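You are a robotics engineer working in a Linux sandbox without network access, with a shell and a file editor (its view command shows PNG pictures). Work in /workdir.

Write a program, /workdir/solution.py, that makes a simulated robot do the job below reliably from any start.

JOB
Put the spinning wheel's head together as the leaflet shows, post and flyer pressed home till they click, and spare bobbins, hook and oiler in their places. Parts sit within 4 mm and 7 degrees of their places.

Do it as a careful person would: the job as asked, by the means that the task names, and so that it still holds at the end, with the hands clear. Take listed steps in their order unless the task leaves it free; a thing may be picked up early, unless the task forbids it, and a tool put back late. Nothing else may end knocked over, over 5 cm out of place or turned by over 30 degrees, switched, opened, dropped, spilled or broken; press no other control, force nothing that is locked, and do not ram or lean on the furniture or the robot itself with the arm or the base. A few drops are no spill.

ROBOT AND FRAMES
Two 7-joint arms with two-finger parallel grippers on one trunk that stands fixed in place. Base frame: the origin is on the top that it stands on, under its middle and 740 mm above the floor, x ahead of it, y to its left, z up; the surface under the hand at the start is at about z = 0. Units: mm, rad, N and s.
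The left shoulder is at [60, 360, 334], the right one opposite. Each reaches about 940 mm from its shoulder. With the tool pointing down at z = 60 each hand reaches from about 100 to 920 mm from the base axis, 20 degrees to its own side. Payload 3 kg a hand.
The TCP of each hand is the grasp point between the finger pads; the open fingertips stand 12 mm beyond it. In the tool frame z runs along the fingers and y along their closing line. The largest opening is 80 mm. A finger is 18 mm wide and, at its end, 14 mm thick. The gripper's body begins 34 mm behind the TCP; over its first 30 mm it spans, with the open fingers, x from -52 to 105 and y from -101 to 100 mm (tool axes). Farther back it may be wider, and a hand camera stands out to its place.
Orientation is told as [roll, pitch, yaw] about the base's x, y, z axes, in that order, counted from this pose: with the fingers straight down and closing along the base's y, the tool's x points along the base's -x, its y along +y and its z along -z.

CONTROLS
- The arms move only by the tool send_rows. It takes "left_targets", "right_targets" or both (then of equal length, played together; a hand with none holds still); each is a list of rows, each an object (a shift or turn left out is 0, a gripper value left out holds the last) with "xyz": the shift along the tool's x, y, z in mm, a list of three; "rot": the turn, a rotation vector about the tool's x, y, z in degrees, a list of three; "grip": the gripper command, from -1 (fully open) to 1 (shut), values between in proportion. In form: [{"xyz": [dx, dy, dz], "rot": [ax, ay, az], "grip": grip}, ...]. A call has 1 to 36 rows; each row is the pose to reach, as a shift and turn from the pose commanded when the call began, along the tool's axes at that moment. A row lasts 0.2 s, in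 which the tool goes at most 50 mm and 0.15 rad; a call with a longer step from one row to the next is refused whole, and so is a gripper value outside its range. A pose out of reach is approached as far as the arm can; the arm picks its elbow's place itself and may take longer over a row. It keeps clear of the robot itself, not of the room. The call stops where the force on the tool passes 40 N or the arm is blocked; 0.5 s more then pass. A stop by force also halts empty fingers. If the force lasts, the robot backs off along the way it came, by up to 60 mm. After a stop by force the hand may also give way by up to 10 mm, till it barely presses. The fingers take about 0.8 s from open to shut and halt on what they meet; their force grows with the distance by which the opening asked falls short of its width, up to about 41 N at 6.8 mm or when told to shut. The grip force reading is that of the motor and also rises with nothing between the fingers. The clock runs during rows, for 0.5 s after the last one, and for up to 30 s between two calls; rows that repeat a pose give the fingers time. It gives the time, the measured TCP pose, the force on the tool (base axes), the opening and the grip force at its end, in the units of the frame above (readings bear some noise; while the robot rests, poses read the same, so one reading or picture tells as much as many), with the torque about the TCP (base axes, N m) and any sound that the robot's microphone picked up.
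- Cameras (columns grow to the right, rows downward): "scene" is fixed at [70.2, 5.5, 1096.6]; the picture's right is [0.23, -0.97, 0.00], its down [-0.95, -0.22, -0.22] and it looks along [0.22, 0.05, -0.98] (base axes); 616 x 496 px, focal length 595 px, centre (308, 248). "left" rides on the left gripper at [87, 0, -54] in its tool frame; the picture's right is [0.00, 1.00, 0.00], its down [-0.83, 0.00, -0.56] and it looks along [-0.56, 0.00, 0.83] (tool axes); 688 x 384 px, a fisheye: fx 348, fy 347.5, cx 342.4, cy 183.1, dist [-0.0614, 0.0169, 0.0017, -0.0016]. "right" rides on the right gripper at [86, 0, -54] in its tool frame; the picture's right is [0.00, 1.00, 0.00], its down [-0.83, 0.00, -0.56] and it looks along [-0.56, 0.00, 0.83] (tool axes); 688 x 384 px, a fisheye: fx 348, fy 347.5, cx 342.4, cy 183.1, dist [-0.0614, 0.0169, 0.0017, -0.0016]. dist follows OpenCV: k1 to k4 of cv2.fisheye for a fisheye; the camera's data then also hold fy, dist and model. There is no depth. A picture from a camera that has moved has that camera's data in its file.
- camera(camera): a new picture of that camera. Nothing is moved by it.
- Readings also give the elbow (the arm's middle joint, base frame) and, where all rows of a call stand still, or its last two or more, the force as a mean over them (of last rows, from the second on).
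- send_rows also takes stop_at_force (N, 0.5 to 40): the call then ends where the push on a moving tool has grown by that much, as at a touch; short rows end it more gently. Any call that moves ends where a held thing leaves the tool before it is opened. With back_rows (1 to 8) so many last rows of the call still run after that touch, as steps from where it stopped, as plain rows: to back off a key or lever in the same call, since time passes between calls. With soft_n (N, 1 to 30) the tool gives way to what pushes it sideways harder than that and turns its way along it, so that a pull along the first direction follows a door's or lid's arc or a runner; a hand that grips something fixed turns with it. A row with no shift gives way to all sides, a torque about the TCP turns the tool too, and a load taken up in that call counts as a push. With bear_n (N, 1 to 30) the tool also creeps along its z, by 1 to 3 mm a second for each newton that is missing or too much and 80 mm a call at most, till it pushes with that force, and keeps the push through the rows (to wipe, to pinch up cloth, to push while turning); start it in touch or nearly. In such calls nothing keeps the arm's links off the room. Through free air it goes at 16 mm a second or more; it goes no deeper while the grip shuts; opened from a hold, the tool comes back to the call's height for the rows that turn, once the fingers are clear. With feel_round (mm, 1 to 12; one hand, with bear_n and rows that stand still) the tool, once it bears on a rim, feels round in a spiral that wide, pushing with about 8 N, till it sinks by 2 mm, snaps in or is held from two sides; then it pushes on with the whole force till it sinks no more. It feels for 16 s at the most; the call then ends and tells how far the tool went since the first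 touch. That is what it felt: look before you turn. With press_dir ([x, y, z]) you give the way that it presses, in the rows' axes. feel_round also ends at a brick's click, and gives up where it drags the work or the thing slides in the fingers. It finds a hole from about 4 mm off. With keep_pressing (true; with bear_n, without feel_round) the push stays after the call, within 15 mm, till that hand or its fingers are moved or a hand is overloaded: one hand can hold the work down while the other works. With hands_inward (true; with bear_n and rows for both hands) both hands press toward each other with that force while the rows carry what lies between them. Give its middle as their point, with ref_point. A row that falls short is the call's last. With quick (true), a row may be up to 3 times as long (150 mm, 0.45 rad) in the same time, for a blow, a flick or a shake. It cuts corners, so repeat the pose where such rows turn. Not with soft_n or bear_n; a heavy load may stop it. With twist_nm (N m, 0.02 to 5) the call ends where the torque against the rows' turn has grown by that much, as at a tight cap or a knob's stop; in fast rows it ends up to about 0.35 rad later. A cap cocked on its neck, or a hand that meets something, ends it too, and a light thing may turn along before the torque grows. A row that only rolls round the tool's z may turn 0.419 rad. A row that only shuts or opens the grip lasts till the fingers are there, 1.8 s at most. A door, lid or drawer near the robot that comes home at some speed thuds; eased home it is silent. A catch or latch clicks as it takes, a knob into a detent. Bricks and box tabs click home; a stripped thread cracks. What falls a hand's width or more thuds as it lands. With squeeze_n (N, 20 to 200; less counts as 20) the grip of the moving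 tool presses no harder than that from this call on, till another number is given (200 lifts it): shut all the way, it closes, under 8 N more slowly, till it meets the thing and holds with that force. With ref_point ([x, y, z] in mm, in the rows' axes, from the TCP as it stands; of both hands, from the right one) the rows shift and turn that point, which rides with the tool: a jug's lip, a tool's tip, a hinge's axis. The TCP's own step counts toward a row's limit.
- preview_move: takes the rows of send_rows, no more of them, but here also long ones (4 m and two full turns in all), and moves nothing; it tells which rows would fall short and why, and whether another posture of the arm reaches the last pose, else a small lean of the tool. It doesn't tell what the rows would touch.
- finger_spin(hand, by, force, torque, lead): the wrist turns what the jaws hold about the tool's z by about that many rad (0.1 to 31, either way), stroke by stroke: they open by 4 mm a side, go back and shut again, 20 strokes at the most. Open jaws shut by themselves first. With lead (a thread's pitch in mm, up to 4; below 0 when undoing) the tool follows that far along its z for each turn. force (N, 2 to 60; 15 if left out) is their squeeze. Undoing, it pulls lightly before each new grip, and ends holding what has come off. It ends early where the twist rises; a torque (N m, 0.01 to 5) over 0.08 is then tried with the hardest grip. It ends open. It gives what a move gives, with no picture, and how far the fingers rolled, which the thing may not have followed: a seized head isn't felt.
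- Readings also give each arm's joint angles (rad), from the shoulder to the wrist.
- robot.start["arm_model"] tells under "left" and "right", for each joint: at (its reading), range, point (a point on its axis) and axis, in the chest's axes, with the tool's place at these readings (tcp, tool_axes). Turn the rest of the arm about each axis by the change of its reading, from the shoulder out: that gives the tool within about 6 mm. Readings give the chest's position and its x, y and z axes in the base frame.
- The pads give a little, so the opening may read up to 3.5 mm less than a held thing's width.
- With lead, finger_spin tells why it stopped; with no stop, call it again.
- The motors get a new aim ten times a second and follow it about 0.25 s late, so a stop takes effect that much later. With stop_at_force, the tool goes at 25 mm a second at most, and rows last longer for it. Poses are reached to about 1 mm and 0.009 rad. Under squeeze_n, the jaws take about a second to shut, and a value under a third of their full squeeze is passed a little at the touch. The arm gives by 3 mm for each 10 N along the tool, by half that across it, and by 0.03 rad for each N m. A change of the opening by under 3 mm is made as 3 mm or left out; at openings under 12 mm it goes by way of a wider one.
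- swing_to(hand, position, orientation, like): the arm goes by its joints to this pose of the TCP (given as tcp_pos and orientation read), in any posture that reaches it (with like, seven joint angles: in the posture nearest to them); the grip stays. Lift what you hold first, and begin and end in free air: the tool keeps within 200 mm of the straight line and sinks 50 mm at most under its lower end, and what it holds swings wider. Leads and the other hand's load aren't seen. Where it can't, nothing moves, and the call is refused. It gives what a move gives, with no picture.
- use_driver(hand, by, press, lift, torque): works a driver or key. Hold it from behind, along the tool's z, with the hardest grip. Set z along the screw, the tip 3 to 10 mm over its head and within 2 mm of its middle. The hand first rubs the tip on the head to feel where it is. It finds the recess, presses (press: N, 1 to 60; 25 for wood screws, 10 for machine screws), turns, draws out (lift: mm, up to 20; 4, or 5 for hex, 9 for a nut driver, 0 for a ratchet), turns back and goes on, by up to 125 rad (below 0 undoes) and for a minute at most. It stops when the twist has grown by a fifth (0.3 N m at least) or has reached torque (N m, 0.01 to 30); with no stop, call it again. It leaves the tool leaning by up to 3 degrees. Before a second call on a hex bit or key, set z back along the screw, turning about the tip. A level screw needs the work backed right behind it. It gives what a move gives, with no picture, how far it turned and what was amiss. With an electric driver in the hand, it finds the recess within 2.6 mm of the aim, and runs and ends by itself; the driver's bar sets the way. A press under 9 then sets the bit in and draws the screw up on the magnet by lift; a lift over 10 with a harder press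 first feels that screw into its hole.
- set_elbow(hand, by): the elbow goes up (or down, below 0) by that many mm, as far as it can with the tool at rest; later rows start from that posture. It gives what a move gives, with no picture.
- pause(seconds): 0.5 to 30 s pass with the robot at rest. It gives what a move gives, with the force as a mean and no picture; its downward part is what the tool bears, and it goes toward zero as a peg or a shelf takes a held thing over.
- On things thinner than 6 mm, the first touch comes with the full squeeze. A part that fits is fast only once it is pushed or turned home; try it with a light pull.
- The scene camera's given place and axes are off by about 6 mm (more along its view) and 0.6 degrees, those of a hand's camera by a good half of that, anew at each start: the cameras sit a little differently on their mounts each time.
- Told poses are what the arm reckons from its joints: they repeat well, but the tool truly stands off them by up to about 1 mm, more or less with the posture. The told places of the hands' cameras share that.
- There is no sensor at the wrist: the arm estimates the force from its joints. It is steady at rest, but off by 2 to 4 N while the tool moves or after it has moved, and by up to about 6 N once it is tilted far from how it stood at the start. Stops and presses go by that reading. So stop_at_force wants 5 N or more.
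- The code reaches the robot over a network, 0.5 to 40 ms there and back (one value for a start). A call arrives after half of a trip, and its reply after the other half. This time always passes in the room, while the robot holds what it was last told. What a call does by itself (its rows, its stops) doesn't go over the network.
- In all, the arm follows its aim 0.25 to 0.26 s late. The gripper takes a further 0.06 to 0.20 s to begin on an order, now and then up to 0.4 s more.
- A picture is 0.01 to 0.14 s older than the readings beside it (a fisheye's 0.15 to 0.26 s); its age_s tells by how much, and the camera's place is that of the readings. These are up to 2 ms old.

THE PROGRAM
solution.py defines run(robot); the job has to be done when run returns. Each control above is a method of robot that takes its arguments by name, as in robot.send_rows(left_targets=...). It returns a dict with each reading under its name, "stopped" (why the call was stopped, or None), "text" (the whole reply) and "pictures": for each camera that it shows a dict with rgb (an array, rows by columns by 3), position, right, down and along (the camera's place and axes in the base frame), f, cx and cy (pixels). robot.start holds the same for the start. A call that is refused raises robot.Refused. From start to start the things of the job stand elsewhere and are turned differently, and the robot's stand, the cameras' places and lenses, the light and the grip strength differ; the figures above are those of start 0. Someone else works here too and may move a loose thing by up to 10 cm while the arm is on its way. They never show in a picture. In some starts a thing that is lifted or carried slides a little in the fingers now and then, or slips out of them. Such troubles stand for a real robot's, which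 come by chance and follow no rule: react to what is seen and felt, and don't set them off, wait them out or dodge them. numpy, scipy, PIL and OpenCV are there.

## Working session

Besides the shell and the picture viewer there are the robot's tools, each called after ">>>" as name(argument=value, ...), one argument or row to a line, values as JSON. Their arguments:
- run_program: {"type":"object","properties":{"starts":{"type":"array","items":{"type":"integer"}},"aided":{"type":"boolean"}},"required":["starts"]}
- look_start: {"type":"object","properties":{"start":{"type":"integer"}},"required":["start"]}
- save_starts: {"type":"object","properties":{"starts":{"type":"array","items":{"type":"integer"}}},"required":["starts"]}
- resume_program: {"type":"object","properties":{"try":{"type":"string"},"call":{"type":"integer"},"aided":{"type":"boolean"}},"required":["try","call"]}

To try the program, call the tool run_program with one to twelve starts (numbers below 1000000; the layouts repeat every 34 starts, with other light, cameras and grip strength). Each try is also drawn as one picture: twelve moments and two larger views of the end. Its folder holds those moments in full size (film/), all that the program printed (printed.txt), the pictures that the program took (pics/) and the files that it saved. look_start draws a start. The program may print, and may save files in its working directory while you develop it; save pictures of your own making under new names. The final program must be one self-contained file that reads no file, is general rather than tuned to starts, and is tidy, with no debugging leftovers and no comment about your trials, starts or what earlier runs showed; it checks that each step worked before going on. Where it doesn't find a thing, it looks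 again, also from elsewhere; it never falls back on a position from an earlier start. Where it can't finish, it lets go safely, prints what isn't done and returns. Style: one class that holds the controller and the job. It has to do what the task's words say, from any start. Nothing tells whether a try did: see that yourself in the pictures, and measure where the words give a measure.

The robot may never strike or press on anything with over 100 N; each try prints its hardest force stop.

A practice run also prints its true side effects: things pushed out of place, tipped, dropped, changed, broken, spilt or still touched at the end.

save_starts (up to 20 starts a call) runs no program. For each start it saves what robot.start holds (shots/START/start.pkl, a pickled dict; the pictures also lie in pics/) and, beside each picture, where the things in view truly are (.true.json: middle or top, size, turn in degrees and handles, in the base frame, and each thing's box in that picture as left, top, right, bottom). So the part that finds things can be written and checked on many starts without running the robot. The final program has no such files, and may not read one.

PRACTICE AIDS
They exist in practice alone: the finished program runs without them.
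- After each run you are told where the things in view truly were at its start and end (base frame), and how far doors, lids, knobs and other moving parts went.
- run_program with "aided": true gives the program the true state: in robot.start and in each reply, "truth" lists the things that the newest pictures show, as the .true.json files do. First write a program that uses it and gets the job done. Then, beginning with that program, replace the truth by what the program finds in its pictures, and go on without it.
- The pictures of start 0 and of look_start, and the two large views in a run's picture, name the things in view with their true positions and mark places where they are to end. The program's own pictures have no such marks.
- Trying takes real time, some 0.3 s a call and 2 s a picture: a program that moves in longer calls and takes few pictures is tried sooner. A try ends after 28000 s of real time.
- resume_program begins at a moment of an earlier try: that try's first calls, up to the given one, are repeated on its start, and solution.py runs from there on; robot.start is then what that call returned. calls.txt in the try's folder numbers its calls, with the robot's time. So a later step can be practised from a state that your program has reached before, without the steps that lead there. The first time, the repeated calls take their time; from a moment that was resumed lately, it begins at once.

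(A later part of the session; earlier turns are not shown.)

```bash
cd /workdir/my; cat src/5_job.py src/6_see.py
```

```text
# ---------------------------------------------------------------- the job

MOUNT_SIGMA = np.array([3, 3, 3, 0.006, 0.006, 0.006])
TOOL_SIGMA = np.array([0.4, 0.4, 0.4, 0.0008, 0.0008, 0.0008])
TABLE = (0, 730), (-1000, 1200)
SWEEP = (('left', 700, 180), ('left', 350, 180), ('left', 100, 0), ('left', 520, 0),
         ('right', -420, 180), ('right', -60, 180), ('right', -250, 0))
SEEN, SURE = 0.3, 0.3
PROBES = [[(0, 0)], [(0, 0)], 1.3 * ANY_ROLL[::4, :2, 0], 2.6 * ANY_ROLL[::2, :2, 0]]
RESTING = np.array([0.0, -0.5, -1.2, 2.05, -0.5, 1.4, -0.8])
TIGHTEST_ELBOW = 3.0

# A station is a path of tool poses, with the arm's posture at each of them.
Station = namedtuple('Station', 'arm path joints cost index')


class Setback(Exception):
    """A step did not work."""


class NoPlan(Setback):
    """A step could not be planned."""


class Job:
    def __init__(self, robot):
        self.robot = robot
        self.random = np.random.default_rng(0)
        self.mount = {camera: np.eye(4) for camera in HANDS + ('scene',)}
        self.table_tint = {}
        self.at = {}
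        self.on = {}
        self.clicked = False
        self.setbacks = 0
        self.lost_at = np.array([350.0, 0, 0])
        self.keep_out = []
        self.top = TABLE
        self.first_base = None
        self.arms = {}
        for hand in HANDS:
            model = robot.start['arm_model'][hand]
            low, high = np.array(model['range']).T
            high[3] = min(high[3], TIGHTEST_ELBOW)
            self.arms[hand] = SimpleNamespace(
                hand=hand, sign=JOINT_SIGN[hand], low=low, high=high, aim=None, load=None, hold=None, grip=None, way_out=[],
                shoulder=np.add(model['point'][0], robot.start['chest position']))
        self.note(robot.start)

    # ------------------------------------------------------------ the controls

    def note(self, reply):
        """Take over the readings of a reply."""
        self.reply = reply
        self.clicked |= any(sound in str(reply.get('heard')) for sound in ('snap', 'click'))
        for hand, arm in self.arms.items():
            arm.tool = shift(*reply[hand + '_tcp_pos'])
            arm.tool[:3, :3] = Rotation.from_euler('xyz', reply[hand + '_orientation']).as_matrix() @ POINTING_DOWN
            arm.joints = np.array(reply[hand + '_joint angles'])
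            arm.width = reply[hand + '_gripper_width']
            arm.force = np.array(reply.get(hand + '_mean force', reply[hand + '_wrist_force']))
            if arm.aim is None:
                arm.aim = arm.tool
        for arm in self.arms.values():
            dropped = f'({arm.hand} hand): the held thing left' in str(reply.get('stopped'))
            if arm.load and (dropped or arm.width < max(arm.hold.width - 6, 0.4 * arm.hold.width)):
                name, arm.load, self.lost_at = arm.load, None, spot(arm.tool)
                raise Setback(f'the {name} slipped out of the fingers')

    def other(self, arm):
        return self.arms[HANDS[arm.hand == 'left']]

    def send(self, arm, poses, step=30.0, **options):
        """Run the tool along straight lines through the poses; tell why it stopped early, if it did."""
        poses = subdivide([arm.aim] + list(poses), step, 7.0)
        for i in range(0, len(poses), 35):
            changes = [untwist(inverse(arm.aim) @ T) for T in poses[i:i + 35]]
            rows = [{'xyz': c[:3].tolist(), 'rot': np.degrees(c[3:]).tolist()} for c in changes + changes[-1:]]
            self.note(self.robot.send_rows(**{arm.hand + '_targets': rows}, **options))
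            arm.aim = poses[i:i + 35][-1]
            if self.reply['stopped'] or np.linalg.norm(spot(arm.aim) - spot(arm.tool)) > 16:
                arm.aim = arm.tool
                return self.reply['stopped'] or 'fell short'
        return None

    def jaws(self, arm, width, **options):
        self.note(self.robot.send_rows(**{arm.hand + '_targets': [{'grip': 1 - width / 40}] * 2}, **options))

    def swing(self, arm, joints, halvings=2):
        """Go to a posture by the joints; a refused swing is tried in halves."""
        tool = link_poses(arm, joints)[0, 6]
        try:
            self.note(self.robot.swing_to(
                hand=arm.hand, position=spot(tool).tolist(), like=joints.tolist(),
                orientation=Rotation.from_matrix(tool[:3, :3] @ POINTING_DOWN).as_euler('xyz').tolist()))
        except self.robot.Refused:
            if not halvings:
                raise
            self.swing(arm, (arm.joints + joints) / 2, halvings - 1)
            self.swing(arm, joints, halvings - 1)
        arm.aim = arm.tool
        if self.reply['stopped'] or np.linalg.norm(spot(tool) - spot(arm.tool)) > 8:
            raise Setback(f'the {arm.hand} arm was stopped on its way')

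    # ------------------------------------------------------------ keeping clear

    def obstacles(self, without=()):
        things = [(T, MODELS[name].solids) for name, T in self.at.items() if name not in without]
        return pack([(np.eye(4), ROOM + self.keep_out)] + things)

    def tool_balls(self, width, load=None, grip=None):
        """Balls in the tool's frame that cover the hand and what it holds."""
        balls = [HAND_BALLS, finger_balls(width)]
        if load:
            held = fill(MODELS[load].solids, 9)
            balls.append(np.c_[carry(grip, held[:, :3]), held[:, 3]])
        return np.vstack(balls)

    def hull(self, arm, links, extra=np.zeros((0, 4))):
        """Coarse balls of a whole arm with its hand: centres for each posture, and radii."""
        hand = np.vstack([HAND_HULL, extra])
        return np.concatenate([arm_balls(arm.hand, links), carry(links[:, 6], hand[:, :3])], 1), np.r_[ARM_BALLS[:, 4], hand[:, 3]]

    def arm_gaps(self, arm, links, solids, partner=None, extra=np.zeros((0, 4))):
        """Least gap of an arm's links to the things, to itself and to the other arm in the postures `partner`."""
        centres, radii = self.hull(arm, links, extra)
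        link = np.r_[ARM_LINK, np.full(len(radii) - len(ARM_LINK), 7)]
        moving, upper, lower = (link > 1) & (link < 7), link < 3, link > 4
        gaps = np.minimum(clearance(solids, centres[:, moving], radii[moving]),
                          ball_gaps(centres[:, upper], radii[upper], centres[:, lower], radii[lower]) - 8)
        hand = np.vstack([HAND_BALLS[::2], finger_balls(30)[::7]])
        gaps = np.minimum(gaps, clearance(TRUNK, carry(links[:, 6], hand[:, :3]), hand[:, 3], 62) - 22)
        gaps = np.minimum(gaps, clearance(TRUNK, centres[:, moving & lower], radii[moving & lower], 52) - 12)
        forearm = (link == 4) & (np.r_[ARM_BALLS[:, 3], np.zeros(len(radii) - len(ARM_LINK))] < -100)
        gaps = np.minimum(gaps, 15 + ball_gaps(centres[:, forearm], radii[forearm], centres[:, link == 7], radii[link == 7]))
        if partner is not None:
            for others in self.hull(self.other(arm), link_poses(self.other(arm), partner))[0]:
                gaps = np.minimum(gaps, ball_gaps(centres, radii, others[None], radii[:len(others)]) - 27)
        return gaps

    def screen(self, arm, paths, costs, balls, solids, margin):
        """The costs of tool paths (n, k, 4, 4): endless where the hand would touch something or cannot reach."""
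        costs = np.array(costs, float)
        for k in reversed(range(paths.shape[1])):
            live = np.flatnonzero(np.isfinite(costs))
            gap = clearance(solids, carry(paths[live, k], balls[:, :3]), balls[:, 3], margin + 10)
            costs[live] += np.where(gap > margin, 3 / paths.shape[1] * (1 - (gap - margin) / 10) ** 2, np.inf)
        for k in {0, paths.shape[1] - 1}:
            live = np.flatnonzero(np.isfinite(costs))
            q, room = postures(arm, paths[live, k], 36)
            costs[live] += 0.15 * np.where(room > 0.04, strain(arm, q), np.inf).min(1)
        return costs

    def stations(self, arm, paths, costs, balls, solids, margin=2.0, partner=RESTING):
        """The clear and reachable ones among tool paths, the best first; after setbacks the order is shaken up."""
        costs = self.screen(arm, paths, costs, balls, solids, margin) + 0.7 * self.setbacks * self.random.random(len(paths))
        live, middle, rated = np.flatnonzero(np.isfinite(costs)), (2 * paths.shape[1]) // 3, []
        q, room = postures(arm, paths[live, middle])
        awkward = np.where(room > 0.06, strain(arm, q), np.inf)
        for _ in range(4 if len(paths) > 100 else 8):
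            rows = np.flatnonzero(np.isfinite(awkward).any(1))
            if not len(rows):
                break
            index = np.argmin(awkward[rows], 1)
            trial = q[rows, index]
            gap = self.arm_gaps(arm, link_poses(arm, trial), solids, partner)
            rating = (costs[live[rows]] + awkward[rows, index] + 2 * (1 - gap / 40) ** 2
                      + 0.2 * apart(trial, arm.joints))
            rated += [(rating[i], live[rows[i]], trial[i]) for i in np.flatnonzero(gap > 7)]
            awkward[rows] = np.where(np.abs(q[rows] - trial[:, None]).max(-1) < 0.3, np.inf, awkward[rows])
        done = []
        for cost, i, trial in sorted(rated, key=lambda r: r[0])[:30]:
            if all(i != k or (len(paths) < 8 and apart(trial, q) > 0.35) for k, q in done):
                joints = self.run_through(arm, paths[i], middle, trial, solids, partner)
                if joints is not None:
                    done.append((i, trial))
                    yield Station(arm, paths[i], joints, cost, i)

    def run_through(self, arm, path, middle, joints, solids, partner):
        """The postures in which an arm runs clear along a path, by way of the given one at its middle pose; or None."""
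        for q in (relax(arm, joints), joints):
            legs = {middle: q[None]}
            for k in (*range(middle + 1, len(path)), *range(middle - 1, -1, -1)):
                last = k + np.sign(middle - k)
                legs[k] = follow(arm, legs[last][-1], subdivide(path[[last, k]], 25))
                if legs[k] is None:
                    break
            else:
                way = np.vstack(list(legs.values()))
                if np.minimum(way - arm.low, arm.high - way).min() > 0.04:
                    if self.arm_gaps(arm, link_poses(arm, way), solids, partner).min() > 5:
                        return np.array([legs[k][-1] for k in range(len(path))])
        return None

    def passage(self, arm, ends, partner, care):
        """A function that tells how far the way between two postures is clear; it asks for less room near a route's ends."""
        solids, balls = self.obstacles(), self.tool_balls(arm.width, arm.load, arm.grip)
        extra = balls[len(HAND_BALLS) + len(finger_balls(0)):][::6] + (0, 0, 0, 8)

        def measure(joints):
            links = link_poses(arm, joints)
            centres = carry(links[:, 6], balls[:, :3])
            return np.c_[clearance(solids, centres, balls[:, 3]), self.arm_gaps(arm, links, solids, partner, extra),
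                         (centres[..., 2] - balls[:, 3]).min(1)], spot(links[:, 6])

        end_gaps, end_tips = measure(ends)

        def advance(a, b):
            marks = carry(link_poses(arm, np.linspace(a, b, 7))[:, 6], [(0, 0, -250), (110, 100, 0), (-110, -100, 0)])
            line = np.linspace(a, b, int(np.linalg.norm(np.diff(marks, axis=0), axis=-1).sum(0).max() / 16) + 3)
            for i in range(1, len(line), 12):
                gaps, tips = measure(line[i:i + 12])
                away = np.linalg.norm(tips[:, None] - end_tips, axis=-1)[..., None]
                needed = (end_gaps - (2, 2, 10) + care * away * (0.15, 0.05, 0.25)).min(1)
                clear = (gaps > np.minimum(needed, (12, 6, 20) + care * np.array((16, 12, 110)))).all(1)
                if not clear.all():
                    return line[i + np.argmin(clear) - 1]
            return b

        return advance

    def route(self, arm, goal, partner):
        """Postures that lead clear of everything to the goal, or None; a tree of them is grown from either end."""
        ends = np.array([arm.joints, goal])
        trees = [[[end]] for end in ends]
        for trial in range(400):
            if trial % 100 == 0:
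                advance = self.passage(arm, ends, partner, 1 - trial / 350)
                if advance(arm.joints, goal) is goal:
                    return [goal]
            side = trial % 2 if trial < 40 else int(self.random.random() * sum(map(len, trees)) < len(trees[0]))
            if trial < 8 or self.random.random() < 0.6:
                chain = trees[side][0 if trial < 8 else self.random.integers(len(trees[side]))]
                tool, stray = link_poses(arm, chain[-1])[0, 6], min(trial // 2 / 6, 1) * self.random.normal(0, (50, 50, 50, 0.2, 0.2, 0.3))
                way = follow(arm, chain[-1], subdivide([tool, shift(z=150 if trial < 8 else 60) @ tool @ twist(stray)], 80, 20))
                target = chain[-1] if way is None else way[-1] + self.random.normal(0, 0.04 * (trial > 8), 7)
            else:
                target = self.random.dirichlet((1, 1, 0.4)) @ [*ends, RESTING] + self.random.normal(0, 0.2 + trial / 500, 7)
                target[1] -= 0.3
                chain = min(trees[side], key=lambda chain: apart(chain[-1], target) + 0.2 * len(chain))
            target = np.clip(target, arm.low + 0.06, arm.high - 0.06)
            node = advance(chain[-1], target)
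            if apart(node, chain[-1]) > 0.06:
                chain = chain + [node if node is target else 0.8 * node + 0.2 * chain[-1]]
                trees[side].append(chain)
                for other in sorted(trees[1 - side], key=lambda other: apart(other[-1], node) - self.random.random())[:2]:
                    if advance(chain[-1], other[-1]) is other[-1]:
                        return shortened((chain + other[::-1])[::1 - 2 * side], advance)
        return None

    def travel(self, arm, way):
        """Swing through postures, in pieces that each keep the tool near a straight line."""
        for goal in way:
            start = arm.joints
            for count in range(1, 9):
                tips = spot(link_poses(arm, np.linspace(start, goal, 4 * count + 1))[:, 6])
                pieces = np.array([tips[4 * i:4 * i + 5] for i in range(count)])
                chords = np.linspace(pieces[:, 0], pieces[:, 4], 5, axis=1)
                sinks = pieces[:, [0, 4], 2].min(1) - pieces[..., 2].min(1)
                if np.linalg.norm(pieces - chords, axis=-1).max() < 110 and sinks.max() < 30:
                    break
            for joints in np.linspace(start, goal, count + 1)[1:]:
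                self.swing(arm, joints)

    def park(self, arm):
        if np.abs(arm.joints - RESTING).max() > 0.25:
            way = self.route(arm, RESTING, self.other(arm).joints)
            if way is None:
                raise Setback(f'the {arm.hand} arm has no clear way back')
            self.travel(arm, way)

    def go(self, station, beside=False):
        """Bring an arm to the start of a station; the other arm makes room unless it works beside it."""
        arm, other = station.arm, self.other(station.arm)
        if not beside:
            way = np.vstack([np.linspace(arm.joints, station.joints[0], 8), station.joints])
            if ball_gaps(*self.hull(arm, link_poses(arm, way)), *self.hull(other, link_poses(other, other.joints))).min() < 90:
                self.park(other)
        way = self.route(arm, station.joints[0], other.joints)
        try:
            self.travel(arm, way or [])
        except self.robot.Refused:
            return False
        return way is not None

    def reach(self, stations, beside=False, width=None):
        """Go to the first of the stations that there is a way to, with the jaws at a width."""
        for station in islice(stations, 4):
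            if width is not None and abs(station.arm.width - width) > 3:
                self.jaws(station.arm, width)
            if self.go(station, beside):
                return station
        raise Setback('there is no clear way there')
    # ------------------------------------------------------------ seeing

    def snap(self, camera):
        """Take a picture, and keep with it how the hands stood."""
        view = read_picture(self.robot.camera(camera=camera)['pictures'][camera])
        view.camera, view.tint = camera, tints(view.rgb)
        if camera not in self.table_tint:
            self.table_tint[camera] = table_tint(view.rgb)
        if camera in HANDS:
            self.arms[camera].tool = view.told @ inverse(CAMERA_MOUNT)
        view.tools = {hand: arm.tool for hand, arm in self.arms.items()}
        view.holds = {hand: (arm.width, arm.load, arm.grip) for hand, arm in self.arms.items()}
        view.links = {hand: link_poses(arm, arm.joints) for hand, arm in self.arms.items()}
        return view

    def bodies(self, view, without=()):
        """The solids that may hide something in a view, in lists with their poses."""
        placed = [(np.eye(4), ROOM[2:])] + [(T, MODELS[name].solids) for name, T in self.at.items() if name not in without]
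        for hand, (width, load, grip) in view.holds.items():
            if 'fingers' not in without:
                placed.append((view.tools[hand], HAND_BODY + finger_solids(width + 1)))
            if load and load not in without:
                placed.append((view.tools[hand] @ grip, MODELS[load].solids))
            if hand != view.camera:
                placed += [(shift(*c), [rod(-r, r, r, 'robot')]) for c, r in zip(arm_balls(hand, view.links[hand])[0], ARM_BALLS[:, 4])]
        return placed

    def viewpoints(self, arms, points, distance, without=(), unlike=(), facing=None, partner=RESTING, beside=None):
        """Stations from which a hand's camera sees the points, from another side than the views `unlike`."""
        middle = points.mean(0)
        sides = [Z] + [spot(turn(Z, a + e) @ turn(Y, e), Z) for e in (20, 38, 56) for a in range(0, 360, 30)]
        eyes = np.array([frame(middle + d * side, -side, X + 0.01 * Y) @ turn(Z, roll) @ turn(X, -3)
                         for d in (distance, 1.3 * distance) for side in sides for roll in range(0, 360, 45)])
        tools = eyes @ inverse(CAMERA_MOUNT)
        lean = angle(tools[:, :3, 2], -Z)
        eyes, tools, lean = eyes[lean < 62], tools[lean < 62], lean[lean < 62]
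        sight = spot(eyes) - middle
        costs = (lean / 60) ** 2 + 3 * (np.linalg.norm(sight, axis=1) / distance - 1)
        costs += 1.5 * (angle(sight, Z if facing is None else facing) / 60) ** 2
        for view in unlike:
            costs += 3 * np.maximum(1 - angle(sight, spot(view.told) - middle) / 45, 0)
            costs += 1.5 * np.maximum(1 - angle(tools[:, :3, 0], view.tools['left' if view.camera == 'scene' else view.camera][:3, 0]) / 100, 0)
        seen = carry(inverse(eyes), points)
        across, down = (np.degrees(np.arctan2(seen[..., i], seen[..., 2])) for i in (0, 1))
        costs += 8 * np.mean((np.abs(across) > 48) | (down < -26) | (down > 15), 1)
        covers = self.obstacles(without) if beside is None else pack([(beside.tool, HAND_BODY + finger_solids(beside.width))])
        places, index = np.unique(spot(eyes).round(), axis=0, return_inverse=True)
        costs += 8 * np.array([hidden(covers, eye, points, 6).mean() for eye in places])[index.ravel()]
        return merge(*(self.stations(arm, tools[:, None], costs, self.tool_balls(arm.width, arm.load, arm.grip),
                                     self.obstacles(), 25, partner) for arm in arms), key=lambda station: station.cost)

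    def eye(self, view):
        return view.told @ self.mount[view.camera]

    def traced(self, view, eye, model, T, blockers, spacing=1.5):
        """The visible outline of a model at a pose: points in the camera's axes, pixels, normals, runs, weights."""
        to_camera = inverse(eye) @ T
        origin = spot(inverse(to_camera))
        middle = np.mean([s.pose[:3, 3] for s in model.solids], 0)
        line = outline(model, origin, spacing * np.linalg.norm(origin - middle) / view.focal[0])
        seen = carry(to_camera, line.points)
        pixels, normals = drawn(view, seen, line.outward @ to_camera[:3, :3].T, line.along @ to_camera[:3, :3].T)
        keep = in_picture(view, pixels) & (seen[:, 2] > 10)
        keep[keep] = ~hidden(pack([(np.eye(4), model.solids)]), origin, line.points[keep], 2.5)
        keep[keep] = ~hidden(blockers, eye[:3, 3], carry(T, line.points[keep]), 2.5)
        return SimpleNamespace(points=line.points[keep], seen=seen[keep], pixels=pixels[keep], normals=normals[keep],
                               outward=line.outward[keep], along=line.along[keep], run=line.run[keep], weight=line.weight[keep])

    def fit(self, items, views, reaches=(5, 3, 2, 1.5), calibrate=False):
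        """Move the items until their outlines lie on the edges in the views."""
        cameras = sorted({view.camera for view in views}) if calibrate else []
        sigma = [item.sigma for item in items] + [MOUNT_SIGMA] * len(cameras) + [TOOL_SIGMA * (len(views) > 1)] * len(views)
        sigma = np.maximum(np.concatenate(sigma), 1e-6)
        state = np.zeros(len(sigma))
        state[6 * len(items):6 * (len(items) + len(cameras))] = np.ravel([untwist(self.mount[c]) for c in cameras])
        starts = [item.pose for item in items]
        for reach in reaches:
            rows, misses, weights, owners = [], [], [], []
            self.dbg = []  #DBG
            for v, view in enumerate(views):
                wobble = 6 * (len(items) + len(cameras) + v)
                for i, item in enumerate(items):
                    rides = item.hand == view.camera
                    eye = self.eye(view) @ (np.eye(4) if rides else twist(state[wobble:wobble + 6]))
                    holder = view.tools[item.hand] if item.hand else np.eye(4)
                    line = self.traced(view, eye, item.model, holder @ item.pose, pack(self.bodies(view, item.names)))
                    if len(line.run) < 8:
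                        continue
                    miss, clear = nearest_edges(view, line.pixels, line.normals, line.run, reach)
                    slope = np.stack([np.sum((project(view, line.seen + 0.1 * a) - line.pixels) * line.normals, 1)
                                      for a in (X, Y, Z)], 1) / 0.1
                    J = np.zeros((len(miss), len(state)))
                    to_axes = inverse(holder @ item.axes) @ eye
                    push = slope @ to_axes[:3, :3].T
                    J[:, 6 * i:6 * i + 6] = np.c_[push, np.cross(carry(to_axes, line.seen), push)]
                    by_camera = -np.c_[slope, np.cross(line.seen, slope)]
                    if not rides:
                        J[:, wobble:wobble + 6] = by_camera
                    if calibrate:
                        k = 6 * (len(items) + cameras.index(view.camera))
                        J[:, k:k + 6] = by_camera
                    rows.append(J)
                    misses.append(miss)
                    weights.append(np.c_[line.weight, clear])
                    owners.append(np.full(len(miss), i))
                    self.dbg.append((v, i, line, miss, clear, slope))  #DBG
            if not rows:
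                for item in items:
                    item.support, item.count, item.spread = 0.0, 0, item.sigma
                return
            J, miss, weight, owner = (np.concatenate(a) for a in (rows, misses, weights, owners))
            change = np.zeros(len(state))
            for scale in (0.8 * reach, 0.5 * reach, 0.35 * reach, 0.3 * reach):
                w = 0.25 * weight.prod(1) / (1 + ((miss - J @ change) / scale) ** 2) ** 2
                normal = (J.T * w) @ J + np.diag(sigma ** -2)
                change = np.linalg.solve(normal, (J.T * w) @ miss - state / sigma ** 2)
            state += change
            for i, item in enumerate(items):
                item.pose = item.axes @ twist(state[6 * i:6 * i + 6]) @ inverse(item.axes) @ starts[i]
            for c, camera in enumerate(cameras):
                self.mount[camera] = twist(state[6 * (len(items) + c):][:6])
        spread = np.sqrt(np.diag(np.linalg.inv(normal)))
        on_edge = weight.prod(1) * (np.abs(miss - J @ change) < 1.0)
        for i, item in enumerate(items):
            item.count = weight[owner == i, 0].sum()
            item.support = on_edge[owner == i].sum() / max(item.count, 1)
            item.spread = spread[6 * i:6 * i + 6]
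```

```bash
cd /workdir/my; cat src/6_tfind.py src/7_handle.py
```

```text
    # ------------------------------------------------------------ finding

    def group(self, name):
        return [name] + [part for part, (carrier, _) in self.on.items() if carrier == name]

    def model_of(self, name):
        """The model of a thing with all that it carries."""
        return combined([(np.eye(4), MODELS[name])] + [(self.on[part][1], MODELS[part]) for part in self.group(name)[1:]])

    def move(self, name, pose):
        """Note a new pose of a thing, and with it those of the parts that it carries."""
        self.at[name] = pose
        self.at.update({part: pose @ self.on[part][1] for part in self.group(name)[1:]})

    def forget(self, name):
        for thing in self.group(name):
            self.at.pop(thing, None)

    def points_of(self, name):
        return carry(self.at[name], fill(MODELS[name].solids, 30)[:, :3])

    def overhead(self, views, masks, grid, stuff, z):
        """For each view a map of how much the spots at a height look like a stuff, and one of how well it shows them."""
        maps = []
        for view, mask in zip(views, masks):
            points = (spot(inverse(self.eye(view)), (0, 0, z)) + grid @ self.eye(view)[:2, :3]).astype(np.float32)
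            pixels = project(view, points)
            tint = sample(np.dstack([view.tint - self.table_tint[view.camera], mask.astype(np.float32)]), pixels)
            weight = in_picture(view, pixels) * (1 - tint[..., 2]) * view.focal[0] ** 2 / np.sum(points ** 2, -1)
            maps.append((likeness(tint[..., :2], stuff), np.minimum(weight, 2)))
        return np.float32(maps).swapaxes(0, 1)

    def matches(self, name, views, area, level, without):
        """Where in an area the colours in the views best match a thing that rests at a level: scores, rests and poses."""
        model = self.model_of(name)
        size = np.ptp(fill(model.solids, 9)[:, :3], axis=0).max() + 18
        cell = float(np.clip(size / 30, 3, 8))
        grid, found = chart(area, cell), []
        if not grid.size:
            return found
        masks = [silhouettes(view, self.eye(view), self.bodies(view, without) + [(np.eye(4), self.keep_out)]) for view in views]
        for tilt, roll in RESTS[name]:
            rest = resting(model, tilt, roll)
            layers = template(model, rest, cell)
            maps = [self.overhead(views, masks, grid, stuff, level + z) for stuff, z, _, _ in layers]
            maps = [np.sum(like * weight, 0) / (weight.sum(0) + 0.08) for like, weight in maps]
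            is_round = tilt % 180 == 0 and all(s.round for s in model.solids)
            for yaw in (0,) if is_round else range(0, 360, 6 if size > 200 else 12):
                score = 0
                for (_, _, points, weights), like in zip(layers, maps):
                    cells = np.rint(points @ turn(Z, yaw)[:2, :2].T / cell).astype(int)
                    span = np.abs(cells).max()
                    kernel = np.zeros((2 * span + 1,) * 2, np.float32)
                    np.add.at(kernel, tuple((cells + span).T), weights)
                    score = score + cv2.filter2D(like, -1, kernel, borderType=cv2.BORDER_CONSTANT)
                peaks = np.argwhere((score == cv2.dilate(score, np.ones((9, 9)))) & (score > 0.1))
                found += [(score[i, k], (tilt, roll, level), shift(*grid[i, k], level) @ turn(Z, yaw) @ rest) for i, k in peaks]
        return found

    def guesses(self, name, views, area):
        """Likely poses of a thing, each with its score and with whether it is raised: a part may lie on the base or a board."""
        group, model = self.group(name), self.model_of(name)
        inner = fill(model.solids, 9)[:, :3]
        size = np.ptp(inner, axis=0).max() + 18
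        tops = [top for top in TOPS if top in self.at and name in PARTS]
        found = self.matches(name, views, area, 0, group)
        for top in tops:
            near = np.array([np.clip(span, *limits) for span, limits in zip(around(self.points_of(top), size / 2), area)])
            found += [match for share in (0.5, 1) for match in self.matches(name, views, near, share * TOPS[top], group + tops)]
        ground = pack([(self.at[top], MODELS[top].solids) for top in tops])
        known, kept = self.obstacles(group if name in PARTS else self.at), []
        for score, rest, T in sorted(found, key=lambda match: -match[0])[:900]:
            rivals = [np.linalg.norm(carry(T, inner) - points, axis=1).max() for _, other, points, _ in kept if other == rest]
            if len(rivals) < (3 if rest[2] else 4) and min(rivals, default=size) > 0.45 * size:
                pose = settled(model, T, ground) if rest[2] else T
                rise = spot(pose, middle_of(model))[2] - spot(T, middle_of(model))[2]
                if -0.8 * rest[2] <= rise < 14 and distances(known, carry(pose, inner)).min() > -3:
                    kept.append((score, rest, carry(T, inner), pose))
        return [(score, pose, rest[2] > 0) for score, rest, _, pose in kept if score > 0.5 * kept[0][0]]

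    def find(self, name, views, area=None, expected=None):
        """The poses in which some views may show a thing with what it carries, as matched items, the best first."""
        model, items = self.model_of(name), []
        guesses = self.guesses(name, views, area or self.top)
        if guesses and expected:
            guesses.append((1.3 * guesses[0][0], expected.pose, expected.raised))
        for score, T, raised in guesses:
            middle = spot(T, middle_of(model))
            item = sought(self.group(name), model, T, (8, 8, 2 * raised, 3 * raised, 3 * raised, 8), shift(*middle))
            shown = self.showing(middle, views)
            blur = 6 * shown[-1].focal[0] / np.linalg.norm(spot(shown[-1].told) - middle) * (1 if name in PARTS else 2)
            self.fit([item], shown, np.geomspace(max(blur, 3), 1.8, 5))
            item.rating = np.sqrt(score) * item.support * item.count / (item.count + 25) * (1 - 0.1 * raised)
            item.raised = raised
            items.append(item)
        return sorted((item for item in items if item.rating > 0.12), key=lambda item: -item.rating)

    def glimpse(self, name, views):
        """Note the best match for a thing, if there is a fair one."""
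        for item in self.find(name, views)[:1]:
            if item.rating > 0.15:
                self.move(name, item.pose)
        return name in self.at

    def showing(self, point, views):
        """The three views that show a point largest."""
        def size(view):
            seen = spot(inverse(self.eye(view)), point)
            return in_picture(view, project(view, seen), 10) * view.focal[0] / np.linalg.norm(seen)
        return sorted(views, key=size)[-3:]

    def calibrate(self, views):
        """Match the large things and the cameras' places on their mounts together."""
        names = [*TOPS, 'red bobbin', 'green bobbin']
        items = [sought([name], MODELS[name], self.at[name], (15, 15, 0, 0, 0, 3), shift(*spot(self.at[name]))) for name in names]
        self.fit(items, views, (12, 8, 5, 3, 2, 1.5), calibrate=True)
        for name, item in zip(TOPS, items):
            self.move(name, item.pose)

    def map_table(self, views):
        """Find how far the table reaches, and fence off the leaflets and whatever else is not of this job."""
        cell, self.keep_out = 10, []
        grid = chart(TABLE, cell)
        masks = [silhouettes(view, self.eye(view), self.bodies(view)) for view in views]
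        like, weight = self.overhead(views, masks, grid, 'table', 0)
        bare = np.max(like * (weight > 0.05), 0) > 0.5
        sides = grid[0, ndimage.binary_opening(bare, np.ones((5, 3))).any(0), 1]
        self.top = TABLE[0], (sides.min(), sides.max() + cell)
        other = ~bare & (weight.max(0) > 0.1) & (grid[..., 1] > sides.min()) & (grid[..., 1] < sides.max() - 30)
        paper = np.max(self.overhead(views, masks, grid, 'paper', 0)[0] * (weight > 0.05), 0) > 0.5
        sheets, count = ndimage.label(ndimage.binary_opening(ndimage.binary_closing(other & paper, np.ones((3, 3))), np.ones((3, 3))))
        for label in range(1, count + 1):
            sheet = sheets == label
            columns = np.flatnonzero(sheet.any(0))
            x, y = grid[np.argmax(sheet[:, columns], 0), columns].T
            if len(columns) > 15 and np.median(x) > 350:
                slope, offset = theilslopes(x, y)[:2]
                ends = np.array([(offset + slope * v - cell, v, 0) for v in y[np.abs(x - offset - slope * y) < 2 * cell][[0, -1]]])
                self.keep_out += easel(frame(ends.mean(0), Z, (1, -slope, 0)), np.linalg.norm(ends[1] - ends[0]) + 3 * cell)
        things = pack([(np.eye(4), ROOM[2:] + self.keep_out)] + [(T, MODELS[name].solids) for name, T in self.at.items()])
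        other &= distances(things, np.c_[grid.reshape(-1, 2), np.full(other.size, 10)]).min(1).reshape(other.shape) > 15
        blobs, _ = ndimage.label(ndimage.uniform_filter((other & (grid[..., 0] > 100)).astype(float), 8) > 0.72)
        for label in np.flatnonzero(np.bincount(blobs.ravel()) > 30)[1:]:
            middle, (length, width), yaw = cv2.minAreaRect(grid[blobs == label])
            self.keep_out.append(slab(length + 70, width + 70, 105, 'other', at=shift(*middle) @ turn(Z, yaw)))
        self.dbg_map = bare, other, paper  #DBG

    def sweep(self, second=False):
        """Views from high above all along the table; a second sweep takes them from other places."""
        views = []
        for hand, y, roll in SWEEP:
            arm = self.arms[hand]
            options = [(ahead, up, more) for ahead in (0, 40, 80) for up in (0, 50) for more in (0, 20, -20)]
            tools = np.array([frame((330 + ahead + 50 * second, y + 120 * second, 470 + up), -Z, Y) @ turn(Z, roll + more)
                              for ahead, up, more in options]) @ inverse(CAMERA_MOUNT)
            costs = np.abs(options) @ (1 / 40, 1 / 50, 1 / 10)
            with suppress(Setback):
                if not arm.load:
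                    self.reach(self.stations(arm, tools[:, None], costs, self.tool_balls(arm.width), self.obstacles(), 20))
                    views.append(self.snap(hand))
        return views + [self.snap('scene')]

    def look(self, points, distance, unlike=(), arms=None, without=(), facing=None):
        """A view of some points from a free hand."""
        arms = arms or [arm for arm in self.arms.values() if not arm.load]
        return self.snap(self.reach(self.viewpoints(arms, points, distance, without, unlike, facing)).arm.hand)

    def survey(self):
        """Find all things, and learn how the cameras sit."""
        self.on = {part: (board, T) for board, seats in SEATS.items() for part, T in seats.items()}
        self.keep_out = [box((0, 800), (-2000, 2000), (0, 170), 'other'), box((470, 800), (-2000, 2000), (0, 280), 'other')]
        views, unknown = [], self.keep_out
        for second in (False, True):
            self.keep_out = unknown
            views += self.sweep(second)
            self.keep_out = []
            if all([name in self.at or self.glimpse(name, views) for name in TOPS]):
                break
        else:
            raise Setback('the base or a board is not to be seen')
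        self.calibrate(views)
        self.map_table(views)
        loose = [name for name in PARTS if name not in self.on]
        for name in loose:
            self.glimpse(name, views)
        for hand, board in (('right', 'bobbin board'), ('left', 'spindle board')):
            close = []
            for name in ('base', board, 'base'):
                with suppress(Setback):
                    close.append(self.look(self.points_of(name), 250, close, [self.arms[hand]], self.group(name)))
            views += close
        self.calibrate(views)
        self.map_table(views)
        for name in loose:
            self.locate(name, views)

    def inspect(self, name, item, views):
        """Look at a match from close by, from up to three sides; give the best match there, and add the views to the others."""
        close = []
        for count in range(3):
            self.move(name, item.pose)
            points = self.points_of(name)
            with suppress(Setback):
                close.append(self.look(points, 200 if name in PARTS else 300, close, without=self.group(name)))
            self.forget(name)
            if close:
                item = next(iter(self.find(name, close, around(points, 30), item)), None)
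            if not item or (item.rating > SURE and count >= item.raised) or (count and item.rating < 0.6 * SURE):
                break
        views += close
        return item

    def locate(self, name, views=()):
        """Find a thing and make sure of it from close by, going on to further views until it is found."""
        last = (spot(self.at[name]) if name in self.at else self.lost_at) * (1, 1, 0)
        self.on.pop(name, None)
        self.forget(name)
        views, tried, best = list(views), [], None
        for attempt in range(5):
            if attempt > 2:
                views += self.sweep(attempt > 3)
            elif attempt or not views:
                with suppress(Setback):
                    views.append(self.look(last + (110 + 50 * attempt) * np.array([X, Y, -X, -Y]), 330 + 50 * attempt, views[-2:]))
            for item in self.find(name, views)[:2] if views else ():
                middle = spot(item.pose, middle_of(item.model))
                if all(np.linalg.norm(middle - other) > 25 for other in tried) and (item.rating > 0.2 or attempt > 1):
                    tried.append(middle)
                    item = self.inspect(name, item, views)
                    if item and (not best or item.rating > best.rating):
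                        best = item
                    if best and best.rating > SURE:
                        break
            if best and best.rating > SURE - 0.025 * attempt:
                return self.move(name, best.pose)
        raise Setback(f'the {name} is not to be found')
    # ------------------------------------------------------------ planning

    def place_of(self, name):
        return self.at['base'] @ PLACES[name]

    def tilt_costs(self, tools):
        tilt = angle(tools[:, :3, 2], -Z)
        return np.where(tilt < 100, (tilt / 70) ** 2, np.inf)

    def pick_paths(self, name, hold, poses):
        """For each pose of a part the tool's paths to it and their costs; the fourth pose of a path grips it."""
        turns = PARTS[name].turns
        turns = np.vstack([turns, FLIP @ turns]) if name in REVERSIBLE else turns
        tools = (poses[:, None] @ turns @ (hold.pose if hold.askew is None else hold.askew)).reshape(-1, 4, 4)
        return np.stack([tools @ shift(z=-back) for back in (55, 35, 15, 0)] + [shift(z=45) @ tools], 1), self.tilt_costs(tools)

    def pick_stations(self, arm, name, hold):
        return self.stations(arm, *self.pick_paths(name, hold, self.at[name][None]), self.tool_balls(opening(hold)), self.obstacles(), 0.3)

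    def place_stations(self, arm, name, hold):
        """Stations from which a part can be put in its place; at the fifth pose of their paths it is let go."""
        places = self.place_of(name) @ PARTS[name].turns
        tools = [places @ short_of(name, mm) @ hold.pose for mm in np.linspace(PARTS[name].entry + 28, hold.early, 5)]
        paths = np.stack(tools + [tools[-1] @ shift(z=-away) for away in (20, 50)], 1)
        return self.stations(arm, paths, self.tilt_costs(paths[:, 0]), self.tool_balls(hold.width + 8), self.obstacles([name]), 0.3)

    def push_stations(self, arm, face, way, without, partner=RESTING):
        """Stations from which shut fingertips push the middle of a face `way` mm along its z."""
        tips = np.vstack([ANY_ROLL @ turn(Y, side * tilt) @ shift(9 * side, 0, -12) for tilt in (10, 30, 50, 70, 85) for side in (1, -1)])
        paths = np.stack([shift(z=45) @ face @ shift(z=-20) @ tips] + [face @ shift(z=z) @ tips for z in np.linspace(-20, way, 4)], 1)
        return self.stations(arm, paths, 0.3 * self.tilt_costs(paths[:, 0]), self.tool_balls(0), self.obstacles(without), 3, partner)

    def whorl_stations(self, arm, partner=RESTING):
        """Stations from which a hand pushes the spindle home and keeps it there."""
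        out = max(-spot(inverse(self.place_of('spindle')) @ self.at['spindle'])[2], 0)
        return self.push_stations(arm, self.place_of('spindle') @ shift(z=-WHORL - out), out, ['spindle'], partner)

    def backings(self, station):
        """Stations from which the other hand backs the spindle while a part is threaded on from this one."""
        return self.whorl_stations(self.other(station.arm), follow(station.arm, station.joints, station.path)[[0, 4, 6]])

    def placings(self, name, grasps):
        """For grasps (cost, arm, hold), the ways to put a part in its place, the best first."""
        def crossing(arm):
            return 3 * max(-self.at['base'][1, 0] * np.sign(arm.shoulder[1]), 0) if name in THREADED else 0

        found = [(cost + station.cost + crossing(arm), hold, station) for cost, arm, hold in grasps if hold.early is not None
                 for station in islice(self.place_stations(arm, name, hold), 6 if name in THREADED else 3)]
        unbacked = []
        for _, hold, station in sorted(found, key=lambda way: way[0])[:48]:
            if name not in THREADED or next(self.backings(station), None):
                yield hold, station
            elif name != 'flyer':
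                unbacked.append((hold, station))
        yield from unbacked

    def grasps(self, name):
        """The hands and holds that can take a part, each with its cost."""
        picks = [(next(self.pick_stations(arm, name, hold), None), hold) for arm in self.arms.values() for hold in PARTS[name].holds]
        return [(pick.cost + hold.cost, pick.arm, hold) for pick, hold in picks if pick]

    def fitting_grasps(self, name):
        """The hands and holds with which a part can be put in its place, wherever it lies now."""
        for hold in PARTS[name].holds:
            for arm in self.arms.values():
                for _, station in islice(self.placings(name, [(0, arm, hold)]), 1):
                    yield hold.cost + station.cost, arm, hold

    def free_poses(self, name):
        """Some poses in which a part can rest with room about it: on the bare table, the base or a board."""
        others = pack([(np.eye(4), ROOM[1:] + self.keep_out)] + [(T, MODELS[n].solids) for n, T in self.at.items() if n != name])
        grid = chart(((120, 640), (max(self.top[1][0] + 100, -600), min(self.top[1][1] - 100, 650))), 20).reshape(-1, 2)
        grid = np.c_[grid, np.zeros(len(grid))]
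        grid = grid[distances(others, grid + 15 * Z).min(1) > 45]
        spots = list(grid[self.random.permutation(len(grid))[:60]])
        spots += [spot(self.at[carrier], point) for carrier, points in CLEARINGS.items() if carrier in self.at for point in 3 * points]
        poses, balls = [], fill(MODELS[name].solids)
        for tilt, roll in RESTS[name]:
            if tilt in STEADY.get(name, (tilt,)):
                rest = resting(MODELS[name], tilt, roll)
                poses += [shift(*point) @ turn(Z, self.random.uniform(0, 360)) @ rest for point in spots]
        poses = np.array(poses)
        return poses[clearance(others, carry(shift(z=14) @ poses, balls[:, :3]), balls[:, 3]) > 12]

    def detour(self, name, grasps, wanted, clear_of=None):
        """A grasp and a resting pose by way of which a part can be taken anew with one of the wanted grasps."""
        poses, solids, before = self.free_poses(name), self.obstacles([name]), self.at.get(name)
        if clear_of is not None:
            poses = poses[np.linalg.norm(spot(poses) - clear_of, axis=1) > 200]
        grasps = [(cost, arm, hold._replace(askew=None), hold) for cost, arm, hold in sorted(grasps, key=lambda grasp: grasp[0])[:12]]

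        def costs(cost, arm, hold, *_):
            paths, tilts = self.pick_paths(name, hold, poses)
            return cost + self.screen(arm, paths[:, [0, 3]], tilts, self.tool_balls(opening(hold)), solids, 2).reshape(len(poses), -1).min(1)

        def best(options, table, i):
            for k in np.argsort(table[:, i])[:3]:
                if np.isfinite(table[k, i]) and next(self.pick_stations(options[k][1], name, options[k][2]), None):
                    return options[k]

        put, get = (np.array([costs(*grasp) for grasp in options]).reshape(-1, len(poses)) for options in (grasps, wanted))
        total = put.min(0, initial=np.inf) + (get.min(0) if wanted else 0) - 0.3 * np.log1p(np.isfinite(get).sum(0))
        try:
            for i in np.argsort(total)[:min(np.isfinite(total).sum(), 30)]:
                self.at[name] = poses[i]
                grasp = best(grasps, put, i)
                if grasp and (not wanted or best(wanted, get, i)):
                    return grasp[1], grasp[3], poses[i]
        finally:
            self.forget(name)
            if before is not None:
                self.at[name] = before
        raise NoPlan(f'there is nowhere to set the {name} down')

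    def better_base(self, name, grasps):
        """A pose near by to which the base can slide, and in which a part can be put in its place."""
        now, balls = self.at['base'], fill(MODELS['base'].solids, 9)
        others = pack([(np.eye(4), ROOM[1:] + self.keep_out)]
                      + [(T, MODELS[n].solids) for n, T in self.at.items() if n not in self.group('base')])
        snug = min(clearance(others, carry(now[None], balls[:, :3]), balls[:, 3])[0] - 1, 6)
        poses = [shift(*way) @ self.first_base @ turn(Z, yaw) for far in (20, 40) for yaw in (0, 11, -11, 22, -22)
                 for way in far * ANY_ROLL[::3, :3, 0]]
        try:
            for T in sorted(poses, key=lambda T: -distances(TRUNK, spot(T @ PLACES[name])[None]).min()):
                slide = np.array([between(now, T, share) for share in (0.25, 0.5, 0.75, 1)])
                if clearance(others, carry(slide, balls[:, :3]), balls[:, 3]).min() > snug:
                    self.move('base', T)
                    if any(self.placings(name, grasps) if grasps else self.fitting_grasps(name)):
                        return T
        finally:
            self.move('base', now)
        raise NoPlan(f'no hand can bring the {name} to its place')

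    def blockers(self, name):
        """The loose parts close to a part, each with the grasps that the part would allow without it."""
        for other in PARTS:
            if other in self.at and other != name and other not in self.group('base'):
                if np.linalg.norm(spot(self.at[other]) - spot(self.at[name])) < 170:
                    pose = self.at.pop(other)
                    grasps = self.grasps(name)
                    self.at[other] = pose
                    yield other, grasps
```

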